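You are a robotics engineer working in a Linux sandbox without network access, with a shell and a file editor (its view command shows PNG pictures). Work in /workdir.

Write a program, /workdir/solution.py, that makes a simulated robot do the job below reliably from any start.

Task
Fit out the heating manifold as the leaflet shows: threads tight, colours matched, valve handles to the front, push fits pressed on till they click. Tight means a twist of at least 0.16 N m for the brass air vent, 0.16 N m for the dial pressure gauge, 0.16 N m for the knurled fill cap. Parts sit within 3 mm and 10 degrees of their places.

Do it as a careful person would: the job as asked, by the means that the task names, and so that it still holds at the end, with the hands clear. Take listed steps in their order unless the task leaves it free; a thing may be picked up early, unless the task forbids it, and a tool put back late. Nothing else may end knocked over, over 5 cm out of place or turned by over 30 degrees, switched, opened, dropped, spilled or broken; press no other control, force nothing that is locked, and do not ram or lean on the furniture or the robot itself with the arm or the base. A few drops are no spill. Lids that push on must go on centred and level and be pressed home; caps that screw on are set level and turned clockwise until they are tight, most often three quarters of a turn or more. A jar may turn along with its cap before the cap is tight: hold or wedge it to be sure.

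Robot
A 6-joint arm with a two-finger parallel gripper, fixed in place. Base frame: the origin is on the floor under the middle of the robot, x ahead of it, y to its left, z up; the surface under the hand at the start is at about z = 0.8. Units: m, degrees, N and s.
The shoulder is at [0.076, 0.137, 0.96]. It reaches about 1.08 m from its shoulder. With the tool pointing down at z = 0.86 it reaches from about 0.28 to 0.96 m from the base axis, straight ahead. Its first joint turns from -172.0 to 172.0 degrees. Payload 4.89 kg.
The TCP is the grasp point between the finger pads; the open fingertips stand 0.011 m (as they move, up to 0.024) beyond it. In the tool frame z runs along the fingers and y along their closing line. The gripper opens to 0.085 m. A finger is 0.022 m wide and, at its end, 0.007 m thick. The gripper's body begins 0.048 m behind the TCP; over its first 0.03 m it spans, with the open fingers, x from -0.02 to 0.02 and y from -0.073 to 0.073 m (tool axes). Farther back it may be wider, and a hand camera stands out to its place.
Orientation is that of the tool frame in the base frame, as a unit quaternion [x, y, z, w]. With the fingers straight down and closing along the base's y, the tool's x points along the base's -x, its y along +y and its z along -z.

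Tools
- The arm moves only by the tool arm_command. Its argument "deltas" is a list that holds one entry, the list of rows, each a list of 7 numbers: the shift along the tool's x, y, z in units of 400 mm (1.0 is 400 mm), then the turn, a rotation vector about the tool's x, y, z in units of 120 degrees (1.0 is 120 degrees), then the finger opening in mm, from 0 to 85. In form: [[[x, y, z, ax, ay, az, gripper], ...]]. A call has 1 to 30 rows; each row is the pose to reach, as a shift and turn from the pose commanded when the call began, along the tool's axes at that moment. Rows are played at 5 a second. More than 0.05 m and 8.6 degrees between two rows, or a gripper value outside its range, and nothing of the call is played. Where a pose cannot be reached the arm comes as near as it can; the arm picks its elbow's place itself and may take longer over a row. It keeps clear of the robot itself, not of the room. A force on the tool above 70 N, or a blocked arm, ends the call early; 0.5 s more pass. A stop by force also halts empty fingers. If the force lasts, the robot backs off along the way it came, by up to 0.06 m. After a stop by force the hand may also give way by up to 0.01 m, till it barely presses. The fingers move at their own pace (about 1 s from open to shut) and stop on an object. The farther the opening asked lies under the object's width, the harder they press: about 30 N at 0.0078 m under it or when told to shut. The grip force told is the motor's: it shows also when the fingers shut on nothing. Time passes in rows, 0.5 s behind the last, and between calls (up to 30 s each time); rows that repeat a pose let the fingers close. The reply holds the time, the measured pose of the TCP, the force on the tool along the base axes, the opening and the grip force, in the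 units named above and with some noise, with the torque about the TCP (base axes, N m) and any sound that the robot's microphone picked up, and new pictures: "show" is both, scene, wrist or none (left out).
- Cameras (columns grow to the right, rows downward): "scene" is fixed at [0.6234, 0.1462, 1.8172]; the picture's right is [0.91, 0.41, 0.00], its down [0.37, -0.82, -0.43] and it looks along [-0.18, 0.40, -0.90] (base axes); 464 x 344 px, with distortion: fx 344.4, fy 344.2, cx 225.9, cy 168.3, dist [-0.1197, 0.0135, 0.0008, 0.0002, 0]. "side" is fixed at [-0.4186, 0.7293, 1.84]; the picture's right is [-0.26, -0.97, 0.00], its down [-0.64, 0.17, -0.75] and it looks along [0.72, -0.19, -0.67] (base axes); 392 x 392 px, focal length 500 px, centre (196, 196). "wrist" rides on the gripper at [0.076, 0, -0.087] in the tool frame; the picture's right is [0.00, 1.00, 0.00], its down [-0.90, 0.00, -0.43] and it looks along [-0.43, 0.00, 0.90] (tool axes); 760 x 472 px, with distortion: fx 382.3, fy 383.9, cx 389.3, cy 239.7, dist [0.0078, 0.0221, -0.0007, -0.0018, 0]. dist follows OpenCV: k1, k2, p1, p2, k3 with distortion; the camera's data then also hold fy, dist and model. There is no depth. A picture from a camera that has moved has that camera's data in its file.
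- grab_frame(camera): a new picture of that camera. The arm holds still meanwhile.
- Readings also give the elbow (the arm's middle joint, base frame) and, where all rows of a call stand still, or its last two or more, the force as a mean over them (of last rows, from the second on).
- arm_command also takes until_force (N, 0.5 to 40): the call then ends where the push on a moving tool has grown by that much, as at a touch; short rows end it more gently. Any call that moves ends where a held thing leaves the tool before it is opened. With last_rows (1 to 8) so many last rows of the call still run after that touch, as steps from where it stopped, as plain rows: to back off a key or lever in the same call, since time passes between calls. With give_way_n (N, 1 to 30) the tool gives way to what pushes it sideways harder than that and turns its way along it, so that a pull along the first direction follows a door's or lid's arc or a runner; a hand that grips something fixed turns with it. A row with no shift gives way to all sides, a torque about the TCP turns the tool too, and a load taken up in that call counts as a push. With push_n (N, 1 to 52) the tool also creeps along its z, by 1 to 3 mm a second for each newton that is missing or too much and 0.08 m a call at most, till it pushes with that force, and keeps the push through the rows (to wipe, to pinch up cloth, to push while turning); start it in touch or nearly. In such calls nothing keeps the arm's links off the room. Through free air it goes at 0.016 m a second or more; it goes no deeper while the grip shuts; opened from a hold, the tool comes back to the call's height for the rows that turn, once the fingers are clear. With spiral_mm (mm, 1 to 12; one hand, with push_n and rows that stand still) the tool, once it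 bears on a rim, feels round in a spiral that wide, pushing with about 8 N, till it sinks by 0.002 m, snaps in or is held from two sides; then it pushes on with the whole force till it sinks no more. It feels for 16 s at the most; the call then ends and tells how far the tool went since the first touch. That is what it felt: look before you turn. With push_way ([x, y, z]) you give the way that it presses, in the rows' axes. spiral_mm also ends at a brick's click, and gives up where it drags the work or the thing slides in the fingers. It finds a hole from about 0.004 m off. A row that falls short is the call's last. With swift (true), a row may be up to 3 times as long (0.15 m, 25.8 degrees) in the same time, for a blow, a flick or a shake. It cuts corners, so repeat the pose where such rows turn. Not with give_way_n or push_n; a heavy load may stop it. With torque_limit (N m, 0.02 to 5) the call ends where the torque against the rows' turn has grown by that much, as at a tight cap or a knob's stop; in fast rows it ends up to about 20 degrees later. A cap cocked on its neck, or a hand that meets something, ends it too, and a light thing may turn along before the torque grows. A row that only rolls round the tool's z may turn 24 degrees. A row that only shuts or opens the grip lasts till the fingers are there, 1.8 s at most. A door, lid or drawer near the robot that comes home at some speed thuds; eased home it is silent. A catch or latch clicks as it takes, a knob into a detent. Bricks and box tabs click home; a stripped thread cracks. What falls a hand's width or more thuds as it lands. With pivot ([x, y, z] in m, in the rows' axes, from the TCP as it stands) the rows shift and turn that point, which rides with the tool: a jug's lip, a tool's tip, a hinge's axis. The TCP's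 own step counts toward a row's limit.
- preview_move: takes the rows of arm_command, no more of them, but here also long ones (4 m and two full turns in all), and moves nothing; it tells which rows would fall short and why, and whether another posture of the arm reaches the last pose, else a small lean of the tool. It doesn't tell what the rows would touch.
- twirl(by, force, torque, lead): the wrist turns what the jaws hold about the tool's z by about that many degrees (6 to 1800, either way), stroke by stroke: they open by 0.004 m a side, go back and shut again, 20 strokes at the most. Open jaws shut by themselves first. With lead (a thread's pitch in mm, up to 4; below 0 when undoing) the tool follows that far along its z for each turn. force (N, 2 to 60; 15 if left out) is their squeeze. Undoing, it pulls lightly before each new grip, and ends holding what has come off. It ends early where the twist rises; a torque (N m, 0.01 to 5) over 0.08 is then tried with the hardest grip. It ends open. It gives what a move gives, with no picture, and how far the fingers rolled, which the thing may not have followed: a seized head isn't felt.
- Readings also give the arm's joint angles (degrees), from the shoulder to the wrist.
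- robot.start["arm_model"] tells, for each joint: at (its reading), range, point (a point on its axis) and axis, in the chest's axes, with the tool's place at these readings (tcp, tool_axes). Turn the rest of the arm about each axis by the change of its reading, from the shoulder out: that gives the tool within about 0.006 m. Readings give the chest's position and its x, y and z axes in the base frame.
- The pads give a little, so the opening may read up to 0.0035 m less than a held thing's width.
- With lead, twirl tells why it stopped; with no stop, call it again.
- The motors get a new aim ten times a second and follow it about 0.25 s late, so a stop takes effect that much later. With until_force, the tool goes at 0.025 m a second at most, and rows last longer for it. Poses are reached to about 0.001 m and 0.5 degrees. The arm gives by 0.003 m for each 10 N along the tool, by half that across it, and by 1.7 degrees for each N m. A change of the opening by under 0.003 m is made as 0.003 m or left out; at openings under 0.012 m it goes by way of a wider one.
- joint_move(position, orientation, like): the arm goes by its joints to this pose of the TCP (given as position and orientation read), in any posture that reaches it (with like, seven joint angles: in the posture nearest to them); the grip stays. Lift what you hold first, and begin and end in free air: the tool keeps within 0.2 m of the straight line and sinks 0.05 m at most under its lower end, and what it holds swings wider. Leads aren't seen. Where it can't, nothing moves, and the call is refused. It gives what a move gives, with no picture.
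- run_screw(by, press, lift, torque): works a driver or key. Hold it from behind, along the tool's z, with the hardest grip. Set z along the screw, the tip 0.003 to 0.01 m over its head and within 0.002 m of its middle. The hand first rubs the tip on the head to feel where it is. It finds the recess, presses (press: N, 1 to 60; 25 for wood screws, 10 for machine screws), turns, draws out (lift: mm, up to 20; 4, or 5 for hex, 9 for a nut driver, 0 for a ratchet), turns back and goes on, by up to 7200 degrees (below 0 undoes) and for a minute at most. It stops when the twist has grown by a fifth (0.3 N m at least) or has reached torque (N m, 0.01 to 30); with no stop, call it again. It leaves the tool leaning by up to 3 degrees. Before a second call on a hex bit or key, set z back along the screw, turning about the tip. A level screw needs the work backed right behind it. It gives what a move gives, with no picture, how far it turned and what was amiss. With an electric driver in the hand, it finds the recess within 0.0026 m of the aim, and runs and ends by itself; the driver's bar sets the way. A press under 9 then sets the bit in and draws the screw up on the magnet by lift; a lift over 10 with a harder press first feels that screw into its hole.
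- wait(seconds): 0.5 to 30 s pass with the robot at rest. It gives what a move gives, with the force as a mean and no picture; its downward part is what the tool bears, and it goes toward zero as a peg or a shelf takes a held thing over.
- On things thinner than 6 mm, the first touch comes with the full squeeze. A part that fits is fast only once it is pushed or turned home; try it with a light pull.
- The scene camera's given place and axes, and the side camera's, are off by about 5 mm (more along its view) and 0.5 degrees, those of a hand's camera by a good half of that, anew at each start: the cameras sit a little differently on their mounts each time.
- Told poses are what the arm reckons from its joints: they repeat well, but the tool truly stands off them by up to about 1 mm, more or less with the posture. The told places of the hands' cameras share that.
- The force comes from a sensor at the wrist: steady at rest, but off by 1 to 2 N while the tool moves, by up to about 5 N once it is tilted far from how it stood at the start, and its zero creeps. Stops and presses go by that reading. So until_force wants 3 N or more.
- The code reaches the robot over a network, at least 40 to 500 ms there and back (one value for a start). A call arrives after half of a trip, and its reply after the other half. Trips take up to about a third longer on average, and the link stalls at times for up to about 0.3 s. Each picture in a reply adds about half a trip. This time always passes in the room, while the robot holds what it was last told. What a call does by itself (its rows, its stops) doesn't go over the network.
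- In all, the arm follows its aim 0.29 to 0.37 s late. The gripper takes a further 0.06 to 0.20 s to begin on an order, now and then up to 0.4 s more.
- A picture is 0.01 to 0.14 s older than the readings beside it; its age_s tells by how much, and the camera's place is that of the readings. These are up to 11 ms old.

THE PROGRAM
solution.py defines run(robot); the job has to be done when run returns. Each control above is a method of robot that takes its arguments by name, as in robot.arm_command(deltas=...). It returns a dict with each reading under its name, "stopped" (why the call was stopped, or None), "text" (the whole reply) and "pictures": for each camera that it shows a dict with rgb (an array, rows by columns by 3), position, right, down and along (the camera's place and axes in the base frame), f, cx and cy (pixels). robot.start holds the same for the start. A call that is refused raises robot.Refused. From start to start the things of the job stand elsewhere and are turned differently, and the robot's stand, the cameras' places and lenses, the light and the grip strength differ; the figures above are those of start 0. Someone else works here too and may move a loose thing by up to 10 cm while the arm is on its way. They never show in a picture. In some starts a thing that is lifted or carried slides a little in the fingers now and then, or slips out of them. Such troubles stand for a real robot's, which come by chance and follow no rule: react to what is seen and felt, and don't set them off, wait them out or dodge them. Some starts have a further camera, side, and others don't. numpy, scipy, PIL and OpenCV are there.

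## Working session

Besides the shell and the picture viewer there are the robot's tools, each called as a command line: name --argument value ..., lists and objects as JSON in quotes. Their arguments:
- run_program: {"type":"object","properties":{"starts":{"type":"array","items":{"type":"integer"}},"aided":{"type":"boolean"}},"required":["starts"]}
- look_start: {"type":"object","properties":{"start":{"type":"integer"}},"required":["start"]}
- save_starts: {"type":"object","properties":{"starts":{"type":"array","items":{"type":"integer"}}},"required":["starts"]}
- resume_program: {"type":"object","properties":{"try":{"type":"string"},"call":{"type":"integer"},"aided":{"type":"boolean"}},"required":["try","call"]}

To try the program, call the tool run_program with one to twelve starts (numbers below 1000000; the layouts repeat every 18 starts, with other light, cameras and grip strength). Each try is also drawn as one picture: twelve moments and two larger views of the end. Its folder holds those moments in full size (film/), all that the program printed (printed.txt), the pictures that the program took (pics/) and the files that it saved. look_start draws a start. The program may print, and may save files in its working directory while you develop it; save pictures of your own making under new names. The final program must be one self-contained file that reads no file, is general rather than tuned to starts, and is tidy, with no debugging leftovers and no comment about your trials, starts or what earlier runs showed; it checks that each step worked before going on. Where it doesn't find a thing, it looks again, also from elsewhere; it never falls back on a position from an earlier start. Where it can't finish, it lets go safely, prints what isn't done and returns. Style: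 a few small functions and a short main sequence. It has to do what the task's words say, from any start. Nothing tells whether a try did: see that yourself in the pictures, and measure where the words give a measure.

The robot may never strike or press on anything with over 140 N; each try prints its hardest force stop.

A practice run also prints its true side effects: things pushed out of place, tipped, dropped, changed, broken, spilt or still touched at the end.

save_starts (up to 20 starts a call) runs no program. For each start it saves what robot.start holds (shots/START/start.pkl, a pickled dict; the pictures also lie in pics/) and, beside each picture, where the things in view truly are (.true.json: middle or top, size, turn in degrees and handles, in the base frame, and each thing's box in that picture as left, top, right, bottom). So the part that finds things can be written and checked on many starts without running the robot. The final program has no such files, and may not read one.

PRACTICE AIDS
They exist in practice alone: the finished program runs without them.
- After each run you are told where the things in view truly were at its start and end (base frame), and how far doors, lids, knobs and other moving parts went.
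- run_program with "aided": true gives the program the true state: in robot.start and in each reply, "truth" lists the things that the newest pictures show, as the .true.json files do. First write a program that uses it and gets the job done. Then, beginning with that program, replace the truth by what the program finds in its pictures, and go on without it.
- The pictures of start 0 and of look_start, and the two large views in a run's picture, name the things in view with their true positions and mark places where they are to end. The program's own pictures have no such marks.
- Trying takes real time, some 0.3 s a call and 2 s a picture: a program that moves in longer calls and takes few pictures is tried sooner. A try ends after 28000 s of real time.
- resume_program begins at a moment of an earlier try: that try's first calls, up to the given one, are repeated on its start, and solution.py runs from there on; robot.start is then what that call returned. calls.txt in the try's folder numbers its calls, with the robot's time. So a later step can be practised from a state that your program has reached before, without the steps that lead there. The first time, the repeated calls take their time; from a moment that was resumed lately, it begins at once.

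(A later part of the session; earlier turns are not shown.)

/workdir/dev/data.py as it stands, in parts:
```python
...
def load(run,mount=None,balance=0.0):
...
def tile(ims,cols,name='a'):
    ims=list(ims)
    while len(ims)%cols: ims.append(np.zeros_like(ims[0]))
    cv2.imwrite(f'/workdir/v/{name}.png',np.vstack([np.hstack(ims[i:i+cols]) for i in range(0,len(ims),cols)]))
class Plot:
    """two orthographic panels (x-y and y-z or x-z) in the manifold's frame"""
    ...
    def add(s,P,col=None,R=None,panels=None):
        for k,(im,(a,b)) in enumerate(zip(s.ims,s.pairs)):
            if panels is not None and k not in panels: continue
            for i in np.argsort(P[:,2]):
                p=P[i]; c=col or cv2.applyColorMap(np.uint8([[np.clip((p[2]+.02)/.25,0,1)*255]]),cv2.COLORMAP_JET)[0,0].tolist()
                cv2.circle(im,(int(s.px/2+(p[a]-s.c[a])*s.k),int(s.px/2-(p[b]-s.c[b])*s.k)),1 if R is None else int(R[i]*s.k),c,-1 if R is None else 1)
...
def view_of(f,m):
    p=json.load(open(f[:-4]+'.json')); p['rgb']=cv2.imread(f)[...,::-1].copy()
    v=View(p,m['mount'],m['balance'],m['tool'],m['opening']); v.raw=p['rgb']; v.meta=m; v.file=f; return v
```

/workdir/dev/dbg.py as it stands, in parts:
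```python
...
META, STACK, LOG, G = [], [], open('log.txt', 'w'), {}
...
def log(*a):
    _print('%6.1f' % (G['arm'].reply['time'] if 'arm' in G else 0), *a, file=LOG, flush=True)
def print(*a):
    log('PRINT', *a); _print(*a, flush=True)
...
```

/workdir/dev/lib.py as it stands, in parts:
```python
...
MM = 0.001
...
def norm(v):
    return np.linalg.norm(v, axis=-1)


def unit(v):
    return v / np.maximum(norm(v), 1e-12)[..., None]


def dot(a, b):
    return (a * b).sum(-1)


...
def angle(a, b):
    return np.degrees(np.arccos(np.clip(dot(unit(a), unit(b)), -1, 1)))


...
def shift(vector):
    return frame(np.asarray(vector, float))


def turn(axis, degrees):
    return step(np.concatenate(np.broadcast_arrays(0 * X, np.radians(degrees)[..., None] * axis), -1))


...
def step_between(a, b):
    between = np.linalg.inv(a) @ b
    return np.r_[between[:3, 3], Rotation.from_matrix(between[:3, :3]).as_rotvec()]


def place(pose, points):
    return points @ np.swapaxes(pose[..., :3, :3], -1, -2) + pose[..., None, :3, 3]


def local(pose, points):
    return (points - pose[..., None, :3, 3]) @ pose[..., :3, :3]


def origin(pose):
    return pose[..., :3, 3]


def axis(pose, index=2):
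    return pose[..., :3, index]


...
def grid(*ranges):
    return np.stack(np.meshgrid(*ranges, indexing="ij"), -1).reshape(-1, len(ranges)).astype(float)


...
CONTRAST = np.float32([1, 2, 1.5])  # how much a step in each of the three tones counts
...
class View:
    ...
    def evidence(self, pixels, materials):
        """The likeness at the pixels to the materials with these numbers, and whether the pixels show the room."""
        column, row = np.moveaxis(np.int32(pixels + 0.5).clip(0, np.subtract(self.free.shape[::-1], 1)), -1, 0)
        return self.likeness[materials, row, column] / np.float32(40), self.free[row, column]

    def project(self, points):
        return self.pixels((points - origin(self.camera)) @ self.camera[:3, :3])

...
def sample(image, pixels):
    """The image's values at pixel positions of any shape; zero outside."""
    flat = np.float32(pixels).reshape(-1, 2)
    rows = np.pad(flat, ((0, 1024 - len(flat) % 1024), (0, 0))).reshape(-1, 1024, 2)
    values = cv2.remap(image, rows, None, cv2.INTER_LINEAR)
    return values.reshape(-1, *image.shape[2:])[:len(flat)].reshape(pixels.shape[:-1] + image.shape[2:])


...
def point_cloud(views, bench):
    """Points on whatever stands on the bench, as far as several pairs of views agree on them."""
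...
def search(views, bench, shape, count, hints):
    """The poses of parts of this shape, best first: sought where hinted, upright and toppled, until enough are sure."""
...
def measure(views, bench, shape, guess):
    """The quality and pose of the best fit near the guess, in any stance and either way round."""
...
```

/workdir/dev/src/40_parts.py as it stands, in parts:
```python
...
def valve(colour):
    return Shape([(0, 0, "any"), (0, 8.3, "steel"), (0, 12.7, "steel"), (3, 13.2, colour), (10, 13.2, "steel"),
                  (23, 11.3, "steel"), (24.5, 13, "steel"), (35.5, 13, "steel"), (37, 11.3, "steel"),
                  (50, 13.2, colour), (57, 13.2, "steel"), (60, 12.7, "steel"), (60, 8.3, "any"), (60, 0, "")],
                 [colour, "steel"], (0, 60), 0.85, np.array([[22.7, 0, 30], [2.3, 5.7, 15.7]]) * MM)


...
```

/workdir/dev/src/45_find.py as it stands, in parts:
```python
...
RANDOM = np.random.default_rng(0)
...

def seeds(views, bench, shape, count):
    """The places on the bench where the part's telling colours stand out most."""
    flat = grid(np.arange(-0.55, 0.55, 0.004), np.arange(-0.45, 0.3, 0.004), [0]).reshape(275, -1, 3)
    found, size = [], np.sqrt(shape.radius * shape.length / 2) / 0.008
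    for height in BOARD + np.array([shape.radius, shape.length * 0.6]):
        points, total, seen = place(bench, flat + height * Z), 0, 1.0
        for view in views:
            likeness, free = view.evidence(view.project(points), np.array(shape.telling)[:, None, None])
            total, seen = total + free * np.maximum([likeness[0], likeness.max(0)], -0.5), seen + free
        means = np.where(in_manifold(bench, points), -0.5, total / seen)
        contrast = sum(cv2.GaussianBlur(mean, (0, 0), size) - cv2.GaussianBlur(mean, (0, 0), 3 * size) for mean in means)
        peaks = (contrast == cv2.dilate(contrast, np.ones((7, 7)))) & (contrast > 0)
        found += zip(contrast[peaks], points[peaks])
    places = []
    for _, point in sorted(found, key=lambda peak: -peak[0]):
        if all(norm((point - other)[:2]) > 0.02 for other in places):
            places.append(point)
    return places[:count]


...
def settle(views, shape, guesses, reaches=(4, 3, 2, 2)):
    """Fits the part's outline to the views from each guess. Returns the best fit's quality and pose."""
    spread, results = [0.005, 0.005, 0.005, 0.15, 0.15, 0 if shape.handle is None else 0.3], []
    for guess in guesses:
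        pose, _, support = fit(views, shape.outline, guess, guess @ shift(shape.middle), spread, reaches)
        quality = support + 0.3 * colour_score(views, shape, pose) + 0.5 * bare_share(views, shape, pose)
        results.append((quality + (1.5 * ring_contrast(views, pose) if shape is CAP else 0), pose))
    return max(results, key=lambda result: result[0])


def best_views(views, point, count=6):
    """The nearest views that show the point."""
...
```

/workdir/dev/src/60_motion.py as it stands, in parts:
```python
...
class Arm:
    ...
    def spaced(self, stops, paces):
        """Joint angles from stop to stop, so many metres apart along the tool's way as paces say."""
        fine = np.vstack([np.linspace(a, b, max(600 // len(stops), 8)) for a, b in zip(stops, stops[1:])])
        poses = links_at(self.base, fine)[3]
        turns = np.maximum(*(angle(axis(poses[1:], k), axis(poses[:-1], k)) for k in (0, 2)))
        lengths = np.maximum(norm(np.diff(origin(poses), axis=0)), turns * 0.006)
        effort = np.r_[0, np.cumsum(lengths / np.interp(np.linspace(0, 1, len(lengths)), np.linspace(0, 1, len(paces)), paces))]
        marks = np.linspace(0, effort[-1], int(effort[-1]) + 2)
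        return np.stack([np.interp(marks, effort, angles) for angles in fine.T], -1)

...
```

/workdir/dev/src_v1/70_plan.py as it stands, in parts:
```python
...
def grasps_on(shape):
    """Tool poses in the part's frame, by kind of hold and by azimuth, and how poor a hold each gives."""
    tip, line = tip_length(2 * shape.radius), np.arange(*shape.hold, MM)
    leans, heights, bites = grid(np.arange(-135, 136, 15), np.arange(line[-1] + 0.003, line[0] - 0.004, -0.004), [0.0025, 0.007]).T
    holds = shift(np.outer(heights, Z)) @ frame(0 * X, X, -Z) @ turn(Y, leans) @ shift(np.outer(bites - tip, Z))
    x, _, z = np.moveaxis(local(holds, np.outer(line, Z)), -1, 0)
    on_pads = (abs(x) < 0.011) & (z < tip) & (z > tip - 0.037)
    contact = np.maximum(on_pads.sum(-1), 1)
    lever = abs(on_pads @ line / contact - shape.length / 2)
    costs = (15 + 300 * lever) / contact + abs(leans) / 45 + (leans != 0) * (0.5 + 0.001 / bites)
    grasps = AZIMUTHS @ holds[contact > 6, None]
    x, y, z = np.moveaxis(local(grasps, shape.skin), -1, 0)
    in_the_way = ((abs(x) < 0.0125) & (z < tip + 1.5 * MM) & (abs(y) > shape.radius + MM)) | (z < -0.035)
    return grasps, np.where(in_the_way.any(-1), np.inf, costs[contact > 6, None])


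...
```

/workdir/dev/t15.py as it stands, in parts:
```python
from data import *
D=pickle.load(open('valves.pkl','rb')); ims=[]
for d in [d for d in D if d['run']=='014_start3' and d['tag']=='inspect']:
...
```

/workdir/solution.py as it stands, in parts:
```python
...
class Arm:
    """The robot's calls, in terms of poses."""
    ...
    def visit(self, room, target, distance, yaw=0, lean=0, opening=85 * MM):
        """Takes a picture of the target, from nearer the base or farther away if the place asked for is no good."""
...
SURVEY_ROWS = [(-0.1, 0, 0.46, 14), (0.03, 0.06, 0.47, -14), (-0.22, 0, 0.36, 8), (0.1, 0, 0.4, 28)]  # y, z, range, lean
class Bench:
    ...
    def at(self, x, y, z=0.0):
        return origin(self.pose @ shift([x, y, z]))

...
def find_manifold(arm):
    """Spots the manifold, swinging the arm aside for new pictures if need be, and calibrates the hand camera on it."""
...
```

View /workdir/v/a.png

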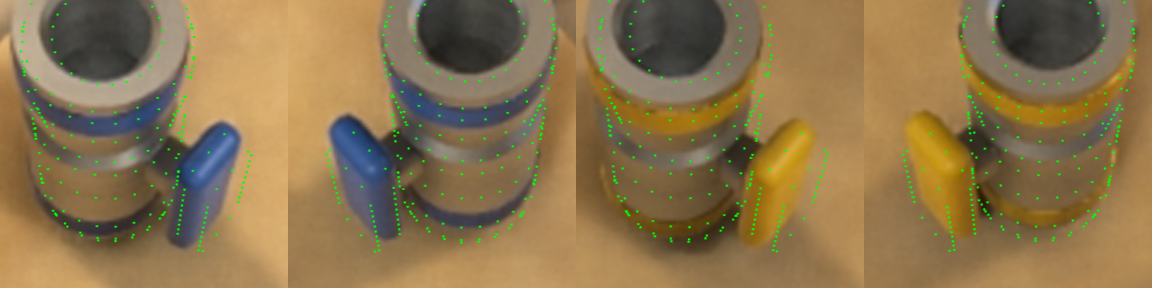

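```bash
cd /workdir
cat > dev/collect2.py <<'E'

def run(robot):
    arm = Arm(robot); bench = find_manifold(arm); G['bench'] = bench
    room, stops = bench.room(), np.array([-0.47, -0.38, -0.29, -0.17, -0.07, 0.06, 0.15, 0.27, 0.37, 0.45]) + np.random.default_rng().uniform(-0.02, 0.02)
    for k, (y, z, distance, lean) in enumerate(SURVEY_ROWS[:2] + [(0.1, 0.15, 0.40, 0), (0.1, 0.2, 0.38, -20)]):
        STACK.append('row%d' % k)
        for x in stops: arm.visit(room, bench.at(x, y, z), distance, 0, lean, opening=0)
        stops = stops[::-1]
E
cat dev/src/*.py dev/dbg.py dev/collect2.py > solution.py
```

```text
(no output)
```

run_program --starts '[9,28,45,5]' --aided true

```text
start 9: the program ran to its end; ended at 168 s after 95 calls; force stops 0; side effects: none; picture: runs/015_start9/film.png
truly, at the start (base frame, m): brass air vent middle [0.09, 0.851, 0.816], turned 98.0 degrees; dial pressure gauge middle [0.276, 0.514, 0.831], turned -86.0 degrees; knurled fill cap middle [0.376, 0.448, 0.817], turned -40.0 degrees; red push fit valve middle [0.231, 0.743, 0.839], turned -45.0 degrees; blue push fit valve middle [0.28, 0.793, 0.839], turned -45.0 degrees; yellow push fit valve middle [0.181, 0.694, 0.839], turned -45.0 degrees; red banded pipe tail middle [0.64, 0.421, 0.854], turned -45.0 degrees; blue banded pipe tail middle [0.562, 0.343, 0.854], turned -45.0 degrees; yellow banded pipe tail middle [0.601, 0.382, 0.854], turned -45.0 degrees; white push fit cap middle [0.366, 0.314, 0.813], turned -171.0 degrees; white push fit cap middle [0.435, 0.274, 0.812], turned 137.0 degrees; white push fit cap middle [0.456, 0.194, 0.813], turned -161.0 degrees; oak moulding middle [0.643, 0.163, 0.84], turned -45.0 degrees; green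 block battery middle [0.65, 0.255, 0.808], turned -45.0 degrees; glue gun switch middle [0.827, 0.092, 0.949], turned to -8.0 degrees (shut -8.0, open 8.0); smoke detector test button middle [0.727, 0.261, 0.834], slid to -0.0 (shut 0.0, open 0.004)
truly, at the end (base frame, m): brass air vent middle [0.09, 0.851, 0.816], turned 98.0 degrees; dial pressure gauge middle [0.276, 0.514, 0.831], turned -86.0 degrees; knurled fill cap middle [0.376, 0.448, 0.817], turned -40.0 degrees; red push fit valve middle [0.231, 0.743, 0.839], turned -45.0 degrees; blue push fit valve middle [0.28, 0.793, 0.839], turned -45.0 degrees; yellow push fit valve middle [0.181, 0.694, 0.839], turned -45.0 degrees; red banded pipe tail middle [0.64, 0.421, 0.854], turned -45.0 degrees; blue banded pipe tail middle [0.562, 0.343, 0.854], turned -45.0 degrees; yellow banded pipe tail middle [0.601, 0.382, 0.854], turned -45.0 degrees; white push fit cap middle [0.366, 0.314, 0.813], turned -171.0 degrees; white push fit cap middle [0.435, 0.274, 0.812], turned 137.0 degrees; white push fit cap middle [0.456, 0.194, 0.813], turned -161.0 degrees; drill driver chuck middle [0.16, 0.882, 1.007], turned to -0.0 degrees (shut 0.0, open 360.0); drill driver middle [0.236, 0.958, 0.944], turned 135.0 degrees; blue crew t-shirt middle [0.018, 0.957, 0.845], its own corners (two of the hem, then the upper outer ends) [[-0.052, 0.875, 0.808], [0.021, 0.968, 0.801], [-0.009, 0.838, 0.801], [-0.075, 0.947, 0.801]], the middle of its top edge [0.131, 1.024, 0.803], 11% lying open; drill driver battery release button middle [0.209, 0.93, 0.838], slid to -0.0 (shut 0.0, open 0.004)
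truly, parts that move: glue gun switch turns from -8 (shut) to 8 (open) degrees: -8 at the start, -8 to -8 on the way, -8 at the end; smoke detector test button slides from 0 (shut) to 4 (open) mm: -0 at the start, -0 to -0 on the way, -0 at the end; drill driver chuck turns from 0 (shut) to 360 (open) degrees: -0 at the start, -0 to -0 on the way, -0 at the end; arbor press ram slides from 0 (shut) to 40 (open) mm: -0 at the start, -0 to -0 on the way, -0 at the end; drill driver battery release button slides from 0 (shut) to 4 (open) mm: -0 at the start, -0 to -0 on the way, -0 at the end; arbor press lever turns from 0 (shut) to 100 (open) degrees: -0 at the start, -0 to -0 on the way, -0 at the end; glue gun trigger slides from 0 (shut) to 12 (open) mm: -0 at the start, -0 to -0 on the way, -0 at the end; drill driver trigger slides from 0 (shut) to 8 (open) mm: -0 at the start, -0 to -0 on the way, -0 at the end

start 28: the program ran to its end; ended at 138 s after 95 calls; force stops 0; side effects: none; picture: runs/015_start28/film.png
truly, at the start (base frame, m): brass air vent middle [0.166, 0.59, 0.816], turned -149.0 degrees; dial pressure gauge middle [0.274, 0.928, 0.822], turned -131.0 degrees; knurled fill cap middle [0.351, 0.44, 0.808], turned 37.0 degrees; red push fit valve middle [0.302, 0.814, 0.839], turned -45.0 degrees; blue push fit valve middle [0.351, 0.864, 0.839], turned -45.0 degrees; yellow push fit valve middle [0.252, 0.764, 0.839], turned -45.0 degrees; red banded pipe tail middle [0.71, 0.492, 0.854], turned -45.0 degrees; blue banded pipe tail middle [0.633, 0.414, 0.854], turned -45.0 degrees; yellow banded pipe tail middle [0.672, 0.453, 0.854], turned -45.0 degrees; white push fit cap middle [0.422, 0.417, 0.813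], turned -51.0 degrees; white push fit cap middle [0.553, 0.432, 0.822], turned -148.0 degrees; white push fit cap middle [0.582, 0.325, 0.822], turned -83.0 degrees; oak moulding middle [0.714, 0.234, 0.84], turned -45.0 degrees; glue gun switch middle [0.897, 0.163, 0.949], turned to -8.0 degrees (shut -8.0, open 8.0); glue gun trigger middle [0.881, 0.168, 0.885], slid to -0.0 (shut 0.0, open 0.012); glue gun middle [0.871, 0.17, 0.873], turned -105.0 degrees
truly, at the end (base frame, m): brass air vent middle [0.166, 0.59, 0.816], turned -149.0 degrees; dial pressure gauge middle [0.274, 0.928, 0.822], turned -131.0 degrees; knurled fill cap middle [0.351, 0.44, 0.808], turned 37.0 degrees; red push fit valve middle [0.302, 0.814, 0.839], turned -45.0 degrees; blue push fit valve middle [0.351, 0.864, 0.839], turned -45.0 degrees; yellow push fit valve middle [0.252, 0.764, 0.839], turned -45.0 degrees; red banded pipe tail middle [0.71, 0.492, 0.854], turned -45.0 degrees; blue banded pipe tail middle [0.633, 0.414, 0.854], turned -45.0 degrees; yellow banded pipe tail middle [0.672, 0.453, 0.854], turned -45.0 degrees; white push fit cap middle [0.422, 0.417, 0.813], turned -51.0 degrees; white push fit cap middle [0.553, 0.432, 0.822], turned -148.0 degrees; white push fit cap middle [0.582, 0.325, 0.822], turned -83.0 degrees; drill driver chuck middle [0.231, 0.953, 1.007], turned to -0.0 degrees (shut 0.0, open 360.0); drill driver direction switch middle [0.322, 1.038, 0.974], slid to 0.0 (shut 0.0, open 0.008); drill driver middle [0.307, 1.029, 0.944], turned 135.0 degrees; blue crew t-shirt middle [0.089, 1.027, 0.845], its own corners (two of the hem, then the upper outer ends) [[0.019, 0.946, 0.808], [0.092, 1.039, 0.801], [0.062, 0.909, 0.801], [-0.004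, 1.018, 0.801]], the middle of its top edge [0.202, 1.095, 0.803], 11% lying open
truly, parts that move: glue gun switch turns from -8 (shut) to 8 (open) degrees: -8 at the start, -8 to -8 on the way, -8 at the end; glue gun trigger slides from 0 (shut) to 12 (open) mm: -0 at the start, -0 to -0 on the way, -0 at the end; arbor press ram slides from 0 (shut) to 40 (open) mm: -0 at the start, -0 to -0 on the way, -0 at the end; drill driver chuck turns from 0 (shut) to 360 (open) degrees: -0 at the start, -0 to -0 on the way, -0 at the end; drill driver direction switch slides from 0 (shut) to 8 (open) mm: 0 at the start, 0 to 0 on the way, 0 at the end; drill driver battery release button slides from 0 (shut) to 4 (open) mm: -0 at the start, -0 to -0 on the way, -0 at the end; arbor press lever turns from 0 (shut) to 100 (open) degrees: -0 at the start, -0 to -0 on the way, -0 at the end; smoke detector test button slides from 0 (shut) to 4 (open) mm: -0 at the start, -0 to -0 on the way, -0 at the end

start 45: the program ran to its end; ended at 141 s after 95 calls; force stops 0; side effects: none; picture: runs/015_start45/film.png
truly, at the start (base frame, m): brass air vent middle [0.09, 0.85, 0.816], turned 98.0 degrees; dial pressure gauge middle [0.276, 0.514, 0.831], turned -86.0 degrees; knurled fill cap middle [0.376, 0.448, 0.817], turned -40.0 degrees; red push fit valve middle [0.231, 0.743, 0.839], turned -45.0 degrees; blue push fit valve middle [0.281, 0.793, 0.839], turned -45.0 degrees; yellow push fit valve middle [0.182, 0.694, 0.839], turned -45.0 degrees; red banded pipe tail middle [0.64, 0.421, 0.854], turned -45.0 degrees; blue banded pipe tail middle [0.562, 0.343, 0.854], turned -45.0 degrees; yellow banded pipe tail middle [0.601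, 0.382, 0.854], turned -45.0 degrees; white push fit cap middle [0.366, 0.313, 0.813], turned -171.0 degrees; white push fit cap middle [0.435, 0.274, 0.812], turned 137.0 degrees; white push fit cap middle [0.456, 0.194, 0.813], turned -161.0 degrees; heating manifold middle [0.421, 0.562, 0.851], turned -45.0 degrees; manifold kit board middle [0.396, 0.537, 0.819], turned -45.0 degrees; arbor press ram middle [0.781, 0.456, 0.99], slid to -0.0 (shut 0.0, open 0.04); green block battery middle [0.651, 0.255, 0.808], turned -45.0 degrees
truly, at the end (base frame, m): brass air vent middle [0.09, 0.85, 0.816], turned 98.0 degrees; dial pressure gauge middle [0.276, 0.514, 0.831], turned -86.0 degrees; knurled fill cap middle [0.376, 0.448, 0.817], turned -40.0 degrees; red push fit valve middle [0.231, 0.743, 0.839], turned -45.0 degrees; blue push fit valve middle [0.281, 0.793, 0.839], turned -45.0 degrees; yellow push fit valve middle [0.182, 0.694, 0.839], turned -45.0 degrees; red banded pipe tail middle [0.64, 0.421, 0.854], turned -45.0 degrees; blue banded pipe tail middle [0.562, 0.343, 0.854], turned -45.0 degrees; yellow banded pipe tail middle [0.601, 0.382, 0.854], turned -45.0 degrees; white push fit cap middle [0.366, 0.313, 0.813], turned -171.0 degrees; white push fit cap middle [0.435, 0.274, 0.812], turned 137.0 degrees; white push fit cap middle [0.456, 0.194, 0.813], turned -161.0 degrees; drill driver chuck middle [0.161, 0.882, 1.007], turned to -0.0 degrees (shut 0.0, open 360.0); drill driver middle [0.237, 0.958, 0.944], turned 135.0 degrees; blue crew t-shirt middle [0.019, 0.957, 0.845], its own corners (two of the hem, then the upper outer ends) [[-0.052, 0.875, 0.808], [0.022, 0.968, 0.801], [-0.008, 0.838, 0.801], [-0.075, 0.947, 0.801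]], the middle of its top edge [0.131, 1.024, 0.803], 11% lying open; drill driver battery release button middle [0.209, 0.93, 0.838], slid to -0.0 (shut 0.0, open 0.004)
truly, parts that move: arbor press ram slides from 0 (shut) to 40 (open) mm: -0 at the start, -0 to -0 on the way, -0 at the end; drill driver chuck turns from 0 (shut) to 360 (open) degrees: -0 at the start, -0 to -0 on the way, -0 at the end; drill driver battery release button slides from 0 (shut) to 4 (open) mm: -0 at the start, -0 to -0 on the way, -0 at the end; arbor press lever turns from 0 (shut) to 100 (open) degrees: -0 at the start, -0 to -0 on the way, -0 at the end; glue gun switch turns from -8 (shut) to 8 (open) degrees: -8 at the start, -8 to -8 on the way, -8 at the end; smoke detector test button slides from 0 (shut) to 4 (open) mm: -0 at the start, -0 to -0 on the way, -0 at the end; glue gun trigger slides from 0 (shut) to 12 (open) mm: -0 at the start, -0 to -0 on the way, -0 at the end; drill driver trigger slides from 0 (shut) to 8 (open) mm: -0 at the start, -0 to -0 on the way, -0 at the end

start 5: the program ran to its end; ended at 146 s after 95 calls; force stops 0; side effects: none; picture: runs/015_start5/film.png
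truly, at the start (base frame, m): brass air vent middle [0.509, 0.578, 0.844], turned -145.0 degrees; dial pressure gauge middle [0.358, 0.746, 0.831], turned 168.0 degrees; knurled fill cap middle [0.572, 0.476, 0.817], turned -157.0 degrees; red push fit valve middle [0.479, 0.779, 0.839], turned -45.0 degrees; blue push fit valve middle [0.528, 0.828, 0.839], turned -45.0 degrees; yellow push fit valve middle [0.429, 0.729, 0.839], turned -45.0 degrees; red banded pipe tail middle [0.887, 0.456, 0.854], turned -45.0 degrees; blue banded pipe tail middle [0.81, 0.378, 0.854], turned -45.0 degrees; yellow banded pipe tail middle [0.849, 0.417, 0.854], turned -45.0 degrees; white push fit cap middle [0.569, 0.404, 0.812], turned 135.0 degrees; white push fit cap middle [0.759, 0.39, 0.822], turned 0.0 degrees; white push fit cap middle [0.688, 0.293, 0.812], turned -48.0 degrees
truly, at the end (base frame, m): brass air vent middle [0.509, 0.578, 0.844], turned -145.0 degrees; dial pressure gauge middle [0.358, 0.746, 0.831], turned 168.0 degrees; knurled fill cap middle [0.572, 0.476, 0.817], turned -157.0 degrees; red push fit valve middle [0.479, 0.779, 0.839], turned -45.0 degrees; blue push fit valve middle [0.528, 0.828, 0.839], turned -45.0 degrees; yellow push fit valve middle [0.429, 0.729, 0.839], turned -45.0 degrees; red banded pipe tail middle [0.887, 0.456, 0.854], turned -45.0 degrees; blue banded pipe tail middle [0.81, 0.378, 0.854], turned -45.0 degrees; yellow banded pipe tail middle [0.849, 0.417, 0.854], turned -45.0 degrees; white push fit cap middle [0.569, 0.404, 0.812], turned 135.0 degrees; white push fit cap middle [0.759, 0.39, 0.822], turned 0.0 degrees; white push fit cap middle [0.688, 0.293, 0.812], turned -48.0 degrees; drill driver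 chuck middle [0.408, 0.917, 1.007], turned to -0.0 degrees (shut 0.0, open 360.0); drill driver direction switch middle [0.499, 1.003, 0.974], slid to 0.0 (shut 0.0, open 0.008); drill driver middle [0.484, 0.993, 0.944], turned 135.0 degrees; blue crew t-shirt middle [0.266, 0.992, 0.845], its own corners (two of the hem, then the upper outer ends) [[0.196, 0.91, 0.808], [0.269, 1.004, 0.801], [0.239, 0.873, 0.801], [0.173, 0.983, 0.801]], the middle of its top edge [0.379, 1.059, 0.803], 11% lying open
truly, parts that move: arbor press ram slides from 0 (shut) to 40 (open) mm: -0 at the start, -0 to -0 on the way, -0 at the end; drill driver chuck turns from 0 (shut) to 360 (open) degrees: -0 at the start, -0 to -0 on the way, -0 at the end; drill driver direction switch slides from 0 (shut) to 8 (open) mm: 0 at the start, 0 to 0 on the way, 0 at the end; smoke detector test button slides from 0 (shut) to 4 (open) mm: -0 at the start, -0 to -0 on the way, -0 at the end; glue gun switch turns from -8 (shut) to 8 (open) degrees: -8 at the start, -8 to -8 on the way, -8 at the end; glue gun trigger slides from 0 (shut) to 12 (open) mm: -0 at the start, -0 to -0 on the way, -0 at the end; drill driver trigger slides from 0 (shut) to 8 (open) mm: -0 at the start, -0 to -0 on the way, -0 at the end; drill driver battery release button slides from 0 (shut) to 4 (open) mm: -0 at the start, -0 to -0 on the way, -0 at the end
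```

```bash
cd /workdir/dev; cat > t17.py <<'E'
from data import *
import sys
ims=[]
for run in ['015_start9','015_start28','015_start45','015_start5']:
    V=load(run); bench=V[-1].meta['bench']; row=[]
    for rows in (['row0','row1'],['row0','row1','row2'],['row0','row1','row3']):
        t=time.process_time(); L=local(bench,point_cloud([v for v in V if v.tag in rows],bench))
        P=Plot([-0.42,0.06,0.12],0.2,300); P.add(L,panels=[0]); P.add(L[abs(L[:,0]+0.41)<0.04],panels=[1]); row+=P.ims[1:] if rows[-1]=='row1' else P.ims
        s=(abs(L[:,0]+.41)<.02)&(abs(L[:,2]-.19)<.02); print(run,rows[-1],'%.1fs'%(time.process_time()-t),len(L),'bit ymin',np.sort(L[s,1])[:4]*1e3,(s&(L[:,1]<.015)).sum())
    ims+=row
tile(ims,5)
V=load('015_start28'); tile([cv2.resize(np.uint8(np.clip(v.raw[::-1,::-1,::-1]*1.5,0,255)),None,fx=.5,fy=.5) for r in('row2','row3') for v in sorted([v for v in V if v.tag==r],key=lambda v:local(v.meta['bench'],origin(v.camera)[None])[0,0])[:4]],4,'b')
E
OMP_NUM_THREADS=1 python3 t17.py
```

```text
Still running in the background as job /tmp/bash_jobs.1000/114ebdcd2ac3 (pid 7888).
```

View /workdir/v/a.png

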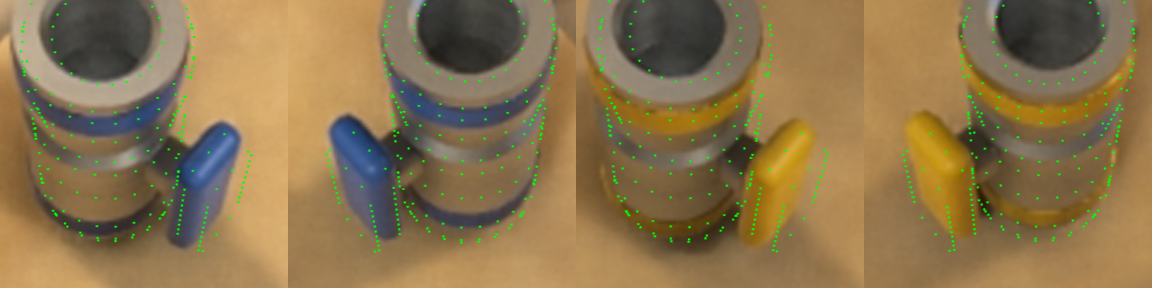

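View /workdir/v/b.png

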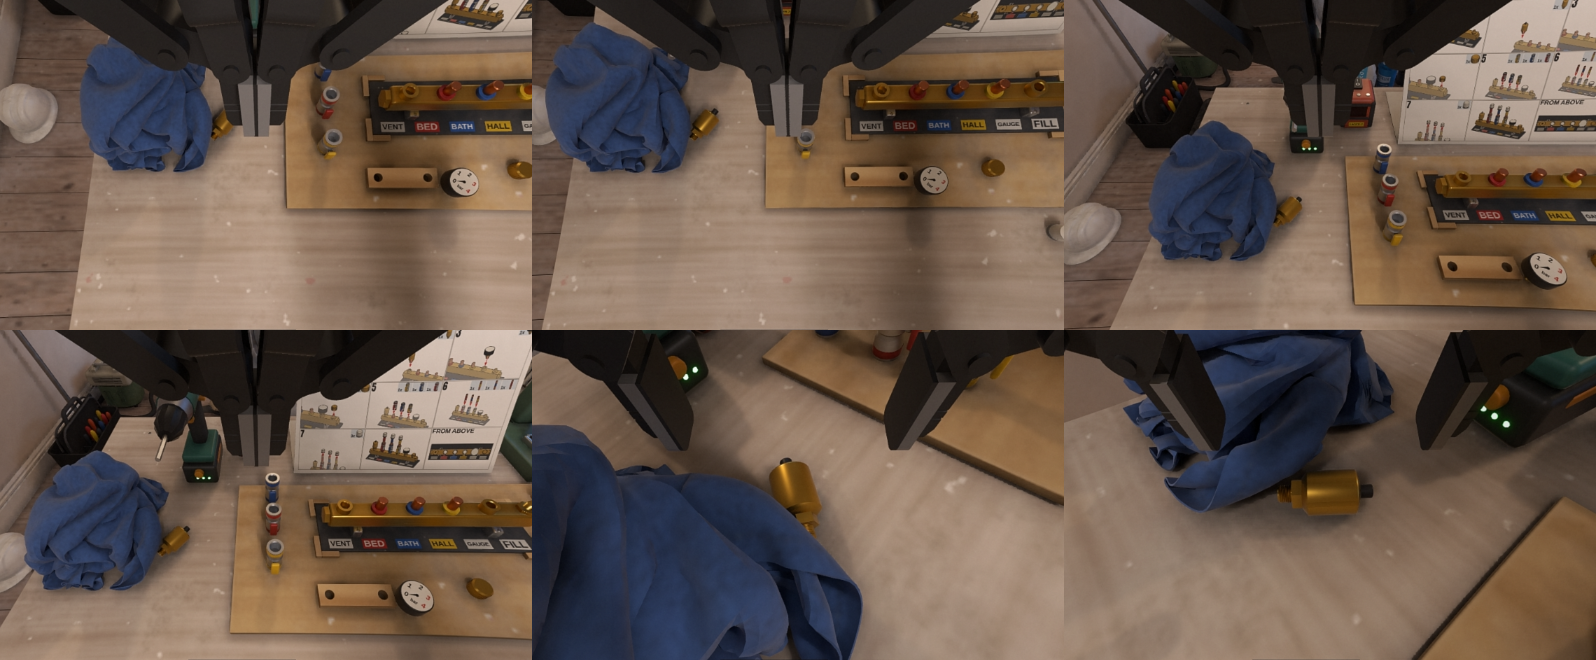

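```bash
cat /tmp/bash_jobs.1000/114ebdcd2ac3/stdout /tmp/bash_jobs.1000/114ebdcd2ac3/stderr; free -m; ps aux --sort=-%cpu | head -5 | cut -c1-150
```

```text
               total        used        free      shared  buff/cache   available
Mem:            3984         661        3372          13         149        3323
Swap:              0           0           0
USER       PID %CPU %MEM    VSZ   RSS TTY      STAT START   TIME COMMAND
root      1454  0.5  0.0      0     0 ?        I    10:42   1:48 [kdamond.0]
root         1  0.4  0.3  66020 13896 ?        S<Ll 09:52   1:40 /process_api --firecracker-init --addr 0.0.0.0:2024 --max-ws-buffer-size 32768 --bloc
```

```bash
cd /workdir; python3 - <<'E'
import re,glob,numpy as np
for f in sorted(glob.glob('runs/014_*/log.txt')):
    L=open(f).read().split('\n')
    for i,l in enumerate(L):
        if ' change [' in l:
            c=np.array(re.search(r'\[(.*?)\]',l).group(1).split(),float)
            g=lambda l:(np.array(re.search(r'off truth \[(.*?)\]',l).group(1).split(),float),re.search(r'tilt (\S+)',l).group(1)) if 'off truth' in l else (np.zeros(3),'?')
            b,a=g(L[i+1]),g(L[i+2])
            if abs(c[:3]).max()>1.5 or abs(c[3:]).max()>2 or abs(a[0][:2]).max()>2 or abs(a[0][2]-1)>2.5: print(f[9:17],L[i-1].split('check_hold')[1].split('cpu')[0][:16],c,l.split()[-1],'before',*b,'after',*a)
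E
cat /tmp/bash_jobs.1000/114ebdcd2ac3/stdout
```

```text
start12/  air vent  [-0.2 -0.7 -0.2 -1.1  0.4  0. ] 31.7 before [ 0.1 -1.4 -1.4] 0/1 after [-0.  -1.4 -1.6] 1/1
start12/  blue valve  [-0.8  0.2 -2.  -0.2  0.1  0.3] 25.9 before [0.1 0.2 2.2] 0/180 after [0.5 1.  0.3] 1/180
start13/  air vent  [ 1.6  1.3  0.3  1.4 -1.6  0. ] 31.2 before [-0.5 -1.5 -0.5] 0/1 after [-0.1 -0.8 -0.2] 2/1
start13/  air vent  [ 0.1 -0.   0.8  0.5 -0.4 -0. ] 31.6 before [ 0.8 -1.9 -0. ] 0/1 after [ 1.  -2.2  0.8] 1/1
start13/  fill cap  [-0.7  0.2  1.1  0.9  0.1 -0. ] 26.4 before [-0.9 -2.5  0.9] 0/0 after [-0.4 -3.1  2. ] 1/0
start13/  yellow valve  [ 0.  -0.6 -1.6 -0.3  0.2 -0.2] 25.6 before [ 1.1 -1.4  2.4] 0/179 after [ 0.6 -1.6  0.8] 0/179
start13/  red tail  [-0.4 -0.  -0.6 -0.1 -0.   0. ] 14.4 before [ 0.5 -1.4 -1. ] 0/0 after [ 0.5 -1.  -1.6] 0/0
start13/  cap on the red  [-0.8  0.5 -1.2  1.8  2.9 -0. ] 24.8 before [ 0.9 -1.5  0.8] 0/0 after [ 0.9 -1.7 -0.5] 3/0
start14/  air vent  [-0.3 -0.6  0.4 -1.   0.1 -0. ] 31.9 before [-0.4 -1.5 -2.1] 0/1 after [-0.6 -1.7 -1.8] 1/1
start14/  red tail  [-0.6  0.3  0.6  0.3  0.6  0. ] 14.9 before [-0.3 -2.2  0.2] 0/0 after [-0.3 -2.1  0.8] 1/0
start14/  blue tail  [-0.8 -2.2 -1.3 -1.2  0.7 -0. ] 14.9 before [-0.9 -0.4  1.8] 0/1 after [-1.5  0.6  0.5] 1/1
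start14/  yellow tail  [ 0.8  1.7  0.   1.1 -0.7  0. ] 14.9 before [-0.4 -1.1  1.2] 0/0 after [-1.  -0.5  1.3] 1/0
start14/  cap on the red  [-0.3 -0.5 -1.6  0.2 -0.6  0. ] 24.7 before [-0.4  0.4  1.4] 1/0 after [-0.8  0.9 -0.3] 1/0
start14/  cap on the blue [-0.1 -0.7 -4.2 -0.2 -0.3  0. ] 24.5 before [-0.7 -0.5  0.9] 0/0 after [-0.1 -0.5 -3.3] 0/0
start3/l  air vent  [ 0.4  0.9 -4.5  1.2 -0.3  0. ] 31.7 before [ 0.8 -1.3 -0.4] 0/0 after [ 1.  -1.  -4.9] 1/0
start3/l  red valve  [-0.9  1.2  0.3  1.4  0.6  0.4] 25.5 before [1.9 0.7 0.3] 0/1 after [2.4 1.3 0.5] 1/1
start3/l  red tail  [ 0.9 -1.7  0.4 -1.1 -0.5 -0. ] 14.7 before [ 0.3 -0.5  2.9] 0/0 after [-0.1  0.4  3.3] 1/0
start3/l  yellow tail  [-2.1 -1.1  0.7 -0.3  1.3 -0. ] 14.7 before [-0.3 -0.8  2.3] 0/0 after [-0.8  0.4  3. ] 1/0
start4/l  pressure gauge  [ 0.4  0.  -2.4  0.9 -0.5 -0. ] 42.8 before [ 0.1 -0.   4.3] 0/0 after [-0.2  0.1  1.9] 1/0
start4/l  blue valve  [ 0.1  0.  -1.6 -0.   0.4 -0.1] 26.0 before [-0.1  1.   2.1] 0/0 after [-0.1  0.7  0.5] 0/0
start4/l  yellow valve  [-0.1 -0.  -7.9  0.3 -0.   0.2] 24.8 before [-1.5 -1.6 20.3] 0/1 after [-1.7 -1.5 12.4] 0/1
start4/l  yellow valve  [-0.8  0.  -9.3 -0.   0.7  0.3] 24.8 before [-1.9  0.1 11.7] 0/0 after [-1.8  0.4  2.3] 0/0
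start4/l  cap on the blue [  0.4  -0.2 -10.2  -0.3  -0.7  -0. ] 24.0 before [-0.1 -1.  13.2] 0/1 after [-0.  -0.7  3. ] 1/1
start4/l  cap on the yell [ 0.2 -0.6 -1.2 -2.7 -1.6 -0. ] 24.8 before [-0.3 -0.2  2.3] 0/0 after [-0.5 -0.2  1.1] 3/0
start5/l  yellow tail  [-0.4  0.6 -4.1  0.4  0.5 -0. ] 14.4 before [-0.1  1.3  5. ] 0/0 after [0.1 1.6 1. ] 1/0
start7/l  air vent  [ 0.2  0.1  1.2 -0.2 -0.4 -0. ] 31.2 before [ 2.9  2.4 -0.4] 0/1 after [2.7 2.6 0.8] 1/1
start7/l  air vent  [-0.   0.4  1.3 -0.3  0.1  0. ] 30.7 before [ 4.8  3.6 -1.4] 0/7 after [ 4.5  4.1 -0.1] 0/7
start7/l  air vent  [ 0.9  0.  -6.1 -0.  -1.4  0. ] 30.0 before [6.4 4.7 0.1] 0/5 after [ 6.6  4.8 -5.9] 2/5
start7/l  red valve  [-0.8 -0.2 -1.9  0.2 -0.   0.5] 25.9 before [-0.4  0.8  1.5] 0/0 after [-0.6  1.6 -0.4] 0/0
start7/l  red tail  [-0.5  1.3 -1.7  0.7  0.4 -0. ] 14.9 before [0.  0.6 1.2] 0/0 after [ 0.4  1.2 -0.4] 1/0
start9/l  red tail  [-2.5  0.5  0.9  0.5  1.7 -0. ] 14.4 before [-0.3 -1.  -0. ] 0/0 after [-0.5  0.1  0.9] 2/0
start9/l  blue tail  [-2.   0.  -1.4  0.2  1.2 -0. ] 14.8 before [-0.3  0.1 -0.7] 0/0 after [-0.4  1.2 -2.1] 1/0
```

```bash
kill -- -$(cat /tmp/bash_jobs.1000/114ebdcd2ac3/pid); cd /workdir/dev; python3 - <<'E'
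s=open('data.py').read()
s=s.replace("            for i in np.argsort(P[:,2]):\n                p=P[i]; c=col or cv2.applyColorMap(np.uint8([[np.clip((p[2]+.02)/.25,0,1)*255]]),cv2.COLORMAP_JET)[0,0].tolist()",
"            C=cv2.applyColorMap(np.uint8(np.clip((P[:,2:]+.02)/.25,0,1)*255),cv2.COLORMAP_JET)[:,0].tolist() if len(P) else []\n            for i in np.argsort(P[:,2]):\n                p=P[i]; c=col or C[i]")
open('data.py','w').write(s)
E
OMP_NUM_THREADS=1 timeout 550 python3 -u t17.py
```

```text
015_start9 row1 7.6s 98420 bit ymin [-25.437 -24.831 -24.777 -24.428] 19
015_start9 row2 11.2s 140831 bit ymin [-25.889 -25.437 -24.831 -24.777] 97
015_start9 row3 11.4s 155154 bit ymin [-25.544 -25.437 -24.831 -24.777] 92
015_start28 row1 6.6s 99173 bit ymin [22.11  22.142 23.605 24.497] 0
015_start28 row2 10.4s 138772 bit ymin [-24.428 -24.304 -24.197 -23.408] 61
015_start28 row3 10.3s 156156 bit ymin [-24.573 -23.831 -23.374 -23.2  ] 71
015_start45 row1 6.2s 98792 bit ymin [11.357 12.343 12.997 13.437] 6
015_start45 row2 9.3s 137983 bit ymin [-25.116 -25.039 -25.038 -24.921] 94
015_start45 row3 9.2s 154305 bit ymin [-24.682 -24.625 -23.451 -23.422] 74
015_start5 row1 6.1s 94791 bit ymin [-24.599 -23.632 -23.215 -22.851] 44
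015_start5 row2 9.6s 138760 bit ymin [-25.832 -25.024 -24.761 -24.599] 88
015_start5 row3 9.6s 152573 bit ymin [-25.024 -24.599 -24.29  -23.632] 91
```

View /workdir/v/a.png

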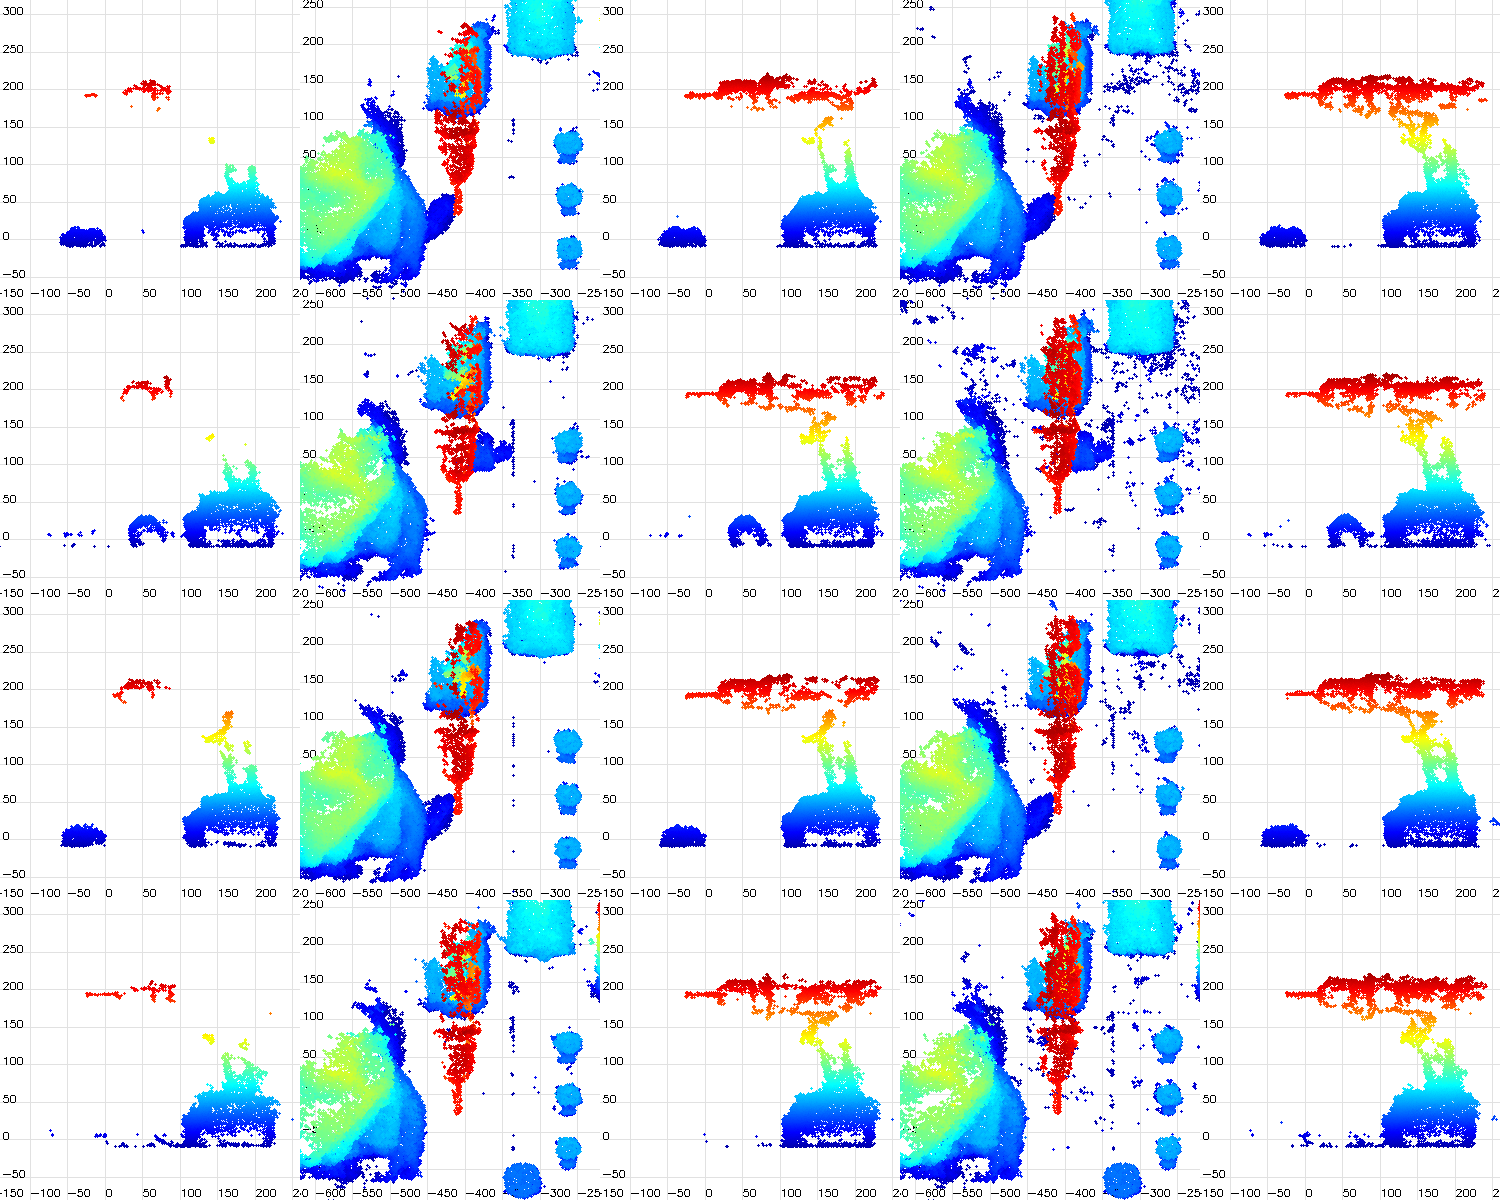

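```bash
cd /workdir/dev; cp -r src src_v2; python3 - <<'E'
import re
def sub(f,a,b,n=1):
    s=open(f).read(); assert s.count(a)==n,(f,a,s.count(a)); open(f,'w').write(s.replace(a,b))
# --- twist scan
f='src/45_find.py'
sub(f,'''def seeds(views, bench, shape, count):''','''def twisted(views, shape, pose):
    """A valve's pose, turned about its axis to where the long edges and the colour of its handle show best."""
    (middle, half), poses, scores = shape.handle, pose @ turn(Z, np.arange(360)), 0
    line = middle + np.outer(np.linspace(-0.8, 0.8, 9), half[2] * Z)
    for view in views:
        sight = unit((local(poses, origin(view.camera)[None]) - line) * [1, 1, 0])
        outward = np.array([np.cross(sight, Z), np.cross(Z, sight)])
        edges = line + np.sign(outward) * (half[1] - half[0]) * Y + half[0] * outward
        shown = (dot(edges, sight) > 0) | (abs(dot(edges, outward)) > shape.radius)
        deep, inner, outer = (view.project(place(poses, edges + k * MM * outward)) for k in (-1.5, -1, 1))
        likeness, free = view.evidence(deep, shape.telling[0])
        contrast = norm((sample(view.tones, inner) - sample(view.tones, outer)) * CONTRAST)
        scores = scores + (shown * free * contrast / (contrast + 0.3) * np.maximum(likeness + 1, 0)).sum((0, -1))
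    return poses[np.argmax(scores)]


def seeds(views, bench, shape, count):''')
sub(f,'''    return max(results, key=lambda result: result[0])


def best_views''','''    quality, pose = max(results, key=lambda result: result[0])
    return quality, pose if shape.handle is None else twisted(views, shape, pose)


def best_views''')
sub('src/40_parts.py','[2.3, 5.7, 15.7]','[2.3, 6, 15.7]')
# --- row sizes
f='src/60_motion.py'
sub(f,'''        turns = np.maximum(*(angle(axis(poses[1:], k), axis(poses[:-1], k)) for k in (0, 2)))
        lengths = np.maximum(norm(np.diff(origin(poses), axis=0)), turns * 0.006)
        effort = np.r_[0, np.cumsum(lengths / np.interp(np.linspace(0, 1, len(lengths)), np.linspace(0, 1, len(paces)), paces))]
''','''        turns = Rotation.from_matrix((np.linalg.inv(poses[:-1]) @ poses[1:])[:, :3, :3]).magnitude()
        lengths = np.maximum(norm(np.diff(origin(poses), axis=0)), turns * 0.32)
        paces = np.interp(np.linspace(0, 1, len(lengths)), np.linspace(0, 1, len(paces)), paces)
        effort = np.r_[0, np.cumsum(lengths / paces)]
''')
# --- grasps
f='src/70_plan.py'
sub(f,'''    leans, heights, bites = grid(np.arange(-135, 136, 15), np.arange(line[-1] + 0.003, line[0] - 0.004, -0.004), [0.0025, 0.007]).T
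''','''    heights = np.arange(line[-1] + 0.003, line[0] - 0.004, -0.004)
    leans, heights, bites = grid(np.arange(-135, 136, 15), heights, [0.005, 0.009]).T
''')
sub(f,'(leans != 0) * (0.5 + 0.001 / bites)','(leans != 0) * 0.005 / bites')
sub(f,'abs(x) < 0.0125','abs(x) < 0.014')
E
./build.sh; cat > t18.py <<'E'
from data import *
D=pickle.load(open('valves.pkl','rb')); R=[]
for d in D:
    V=[view_of(f,m) for f,m in list(zip(d['files'],d['metas']))[:2]]; s=valve(d['col'])
    if d['tag']=='inspect': q,p=measure(V,type('B',(),dict(pose=d['metas'][0]['bench'])),s,d['pose']@turn(Z,RANDOM.uniform(-30,30))@shift(RANDOM.normal(0,.001,3)))
    else: q,p=settle(V,s,[d['pose']@turn(Z,RANDOM.uniform(-30,30))],(6,4,3,2,2))
    e=step_between(d['pose'],p)*np.repeat([1e3,57.3],3); R.append(e[5])
    if abs(e[5])>2.5 or q<.95: print(d['run'],d['tag'],d['col'],'%.2f'%q,e)
print(np.mean(R),np.std(R))
E
OMP_NUM_THREADS=1 timeout 550 python3 -u t18.py
```

```text
014_start3 verify blue 0.83 [-0.198  0.418  0.376  0.407  0.343 -0.813]
014_start3 verify yellow 0.69 [-0.117  0.065 -0.912  0.283 -0.819  0.052]
014_start4 verify yellow 0.98 [-0.391  0.675  0.068  0.658  0.439 -2.804]
014_start4 verify red 0.94 [-0.413 -0.197 -0.071 -0.164  0.39   0.482]
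014_start4 verify blue 0.91 [-0.999  0.494  0.207  0.479  1.054 -0.317]
014_start7 verify blue 0.94 [-0.53   0.325  0.037  0.275  0.49  -1.125]
014_start14 verify red 0.92 [ 0.077 -0.109  0.03  -0.097  0.054 -0.072]
014_start14 verify blue 0.93 [-1.05   0.373  0.039  0.29   0.922 -1.203]
014_start14 verify yellow 0.94 [-0.656 -0.5    0.168 -0.285  0.664 -0.203]
-0.46912218076914114 0.9108431102740131
```

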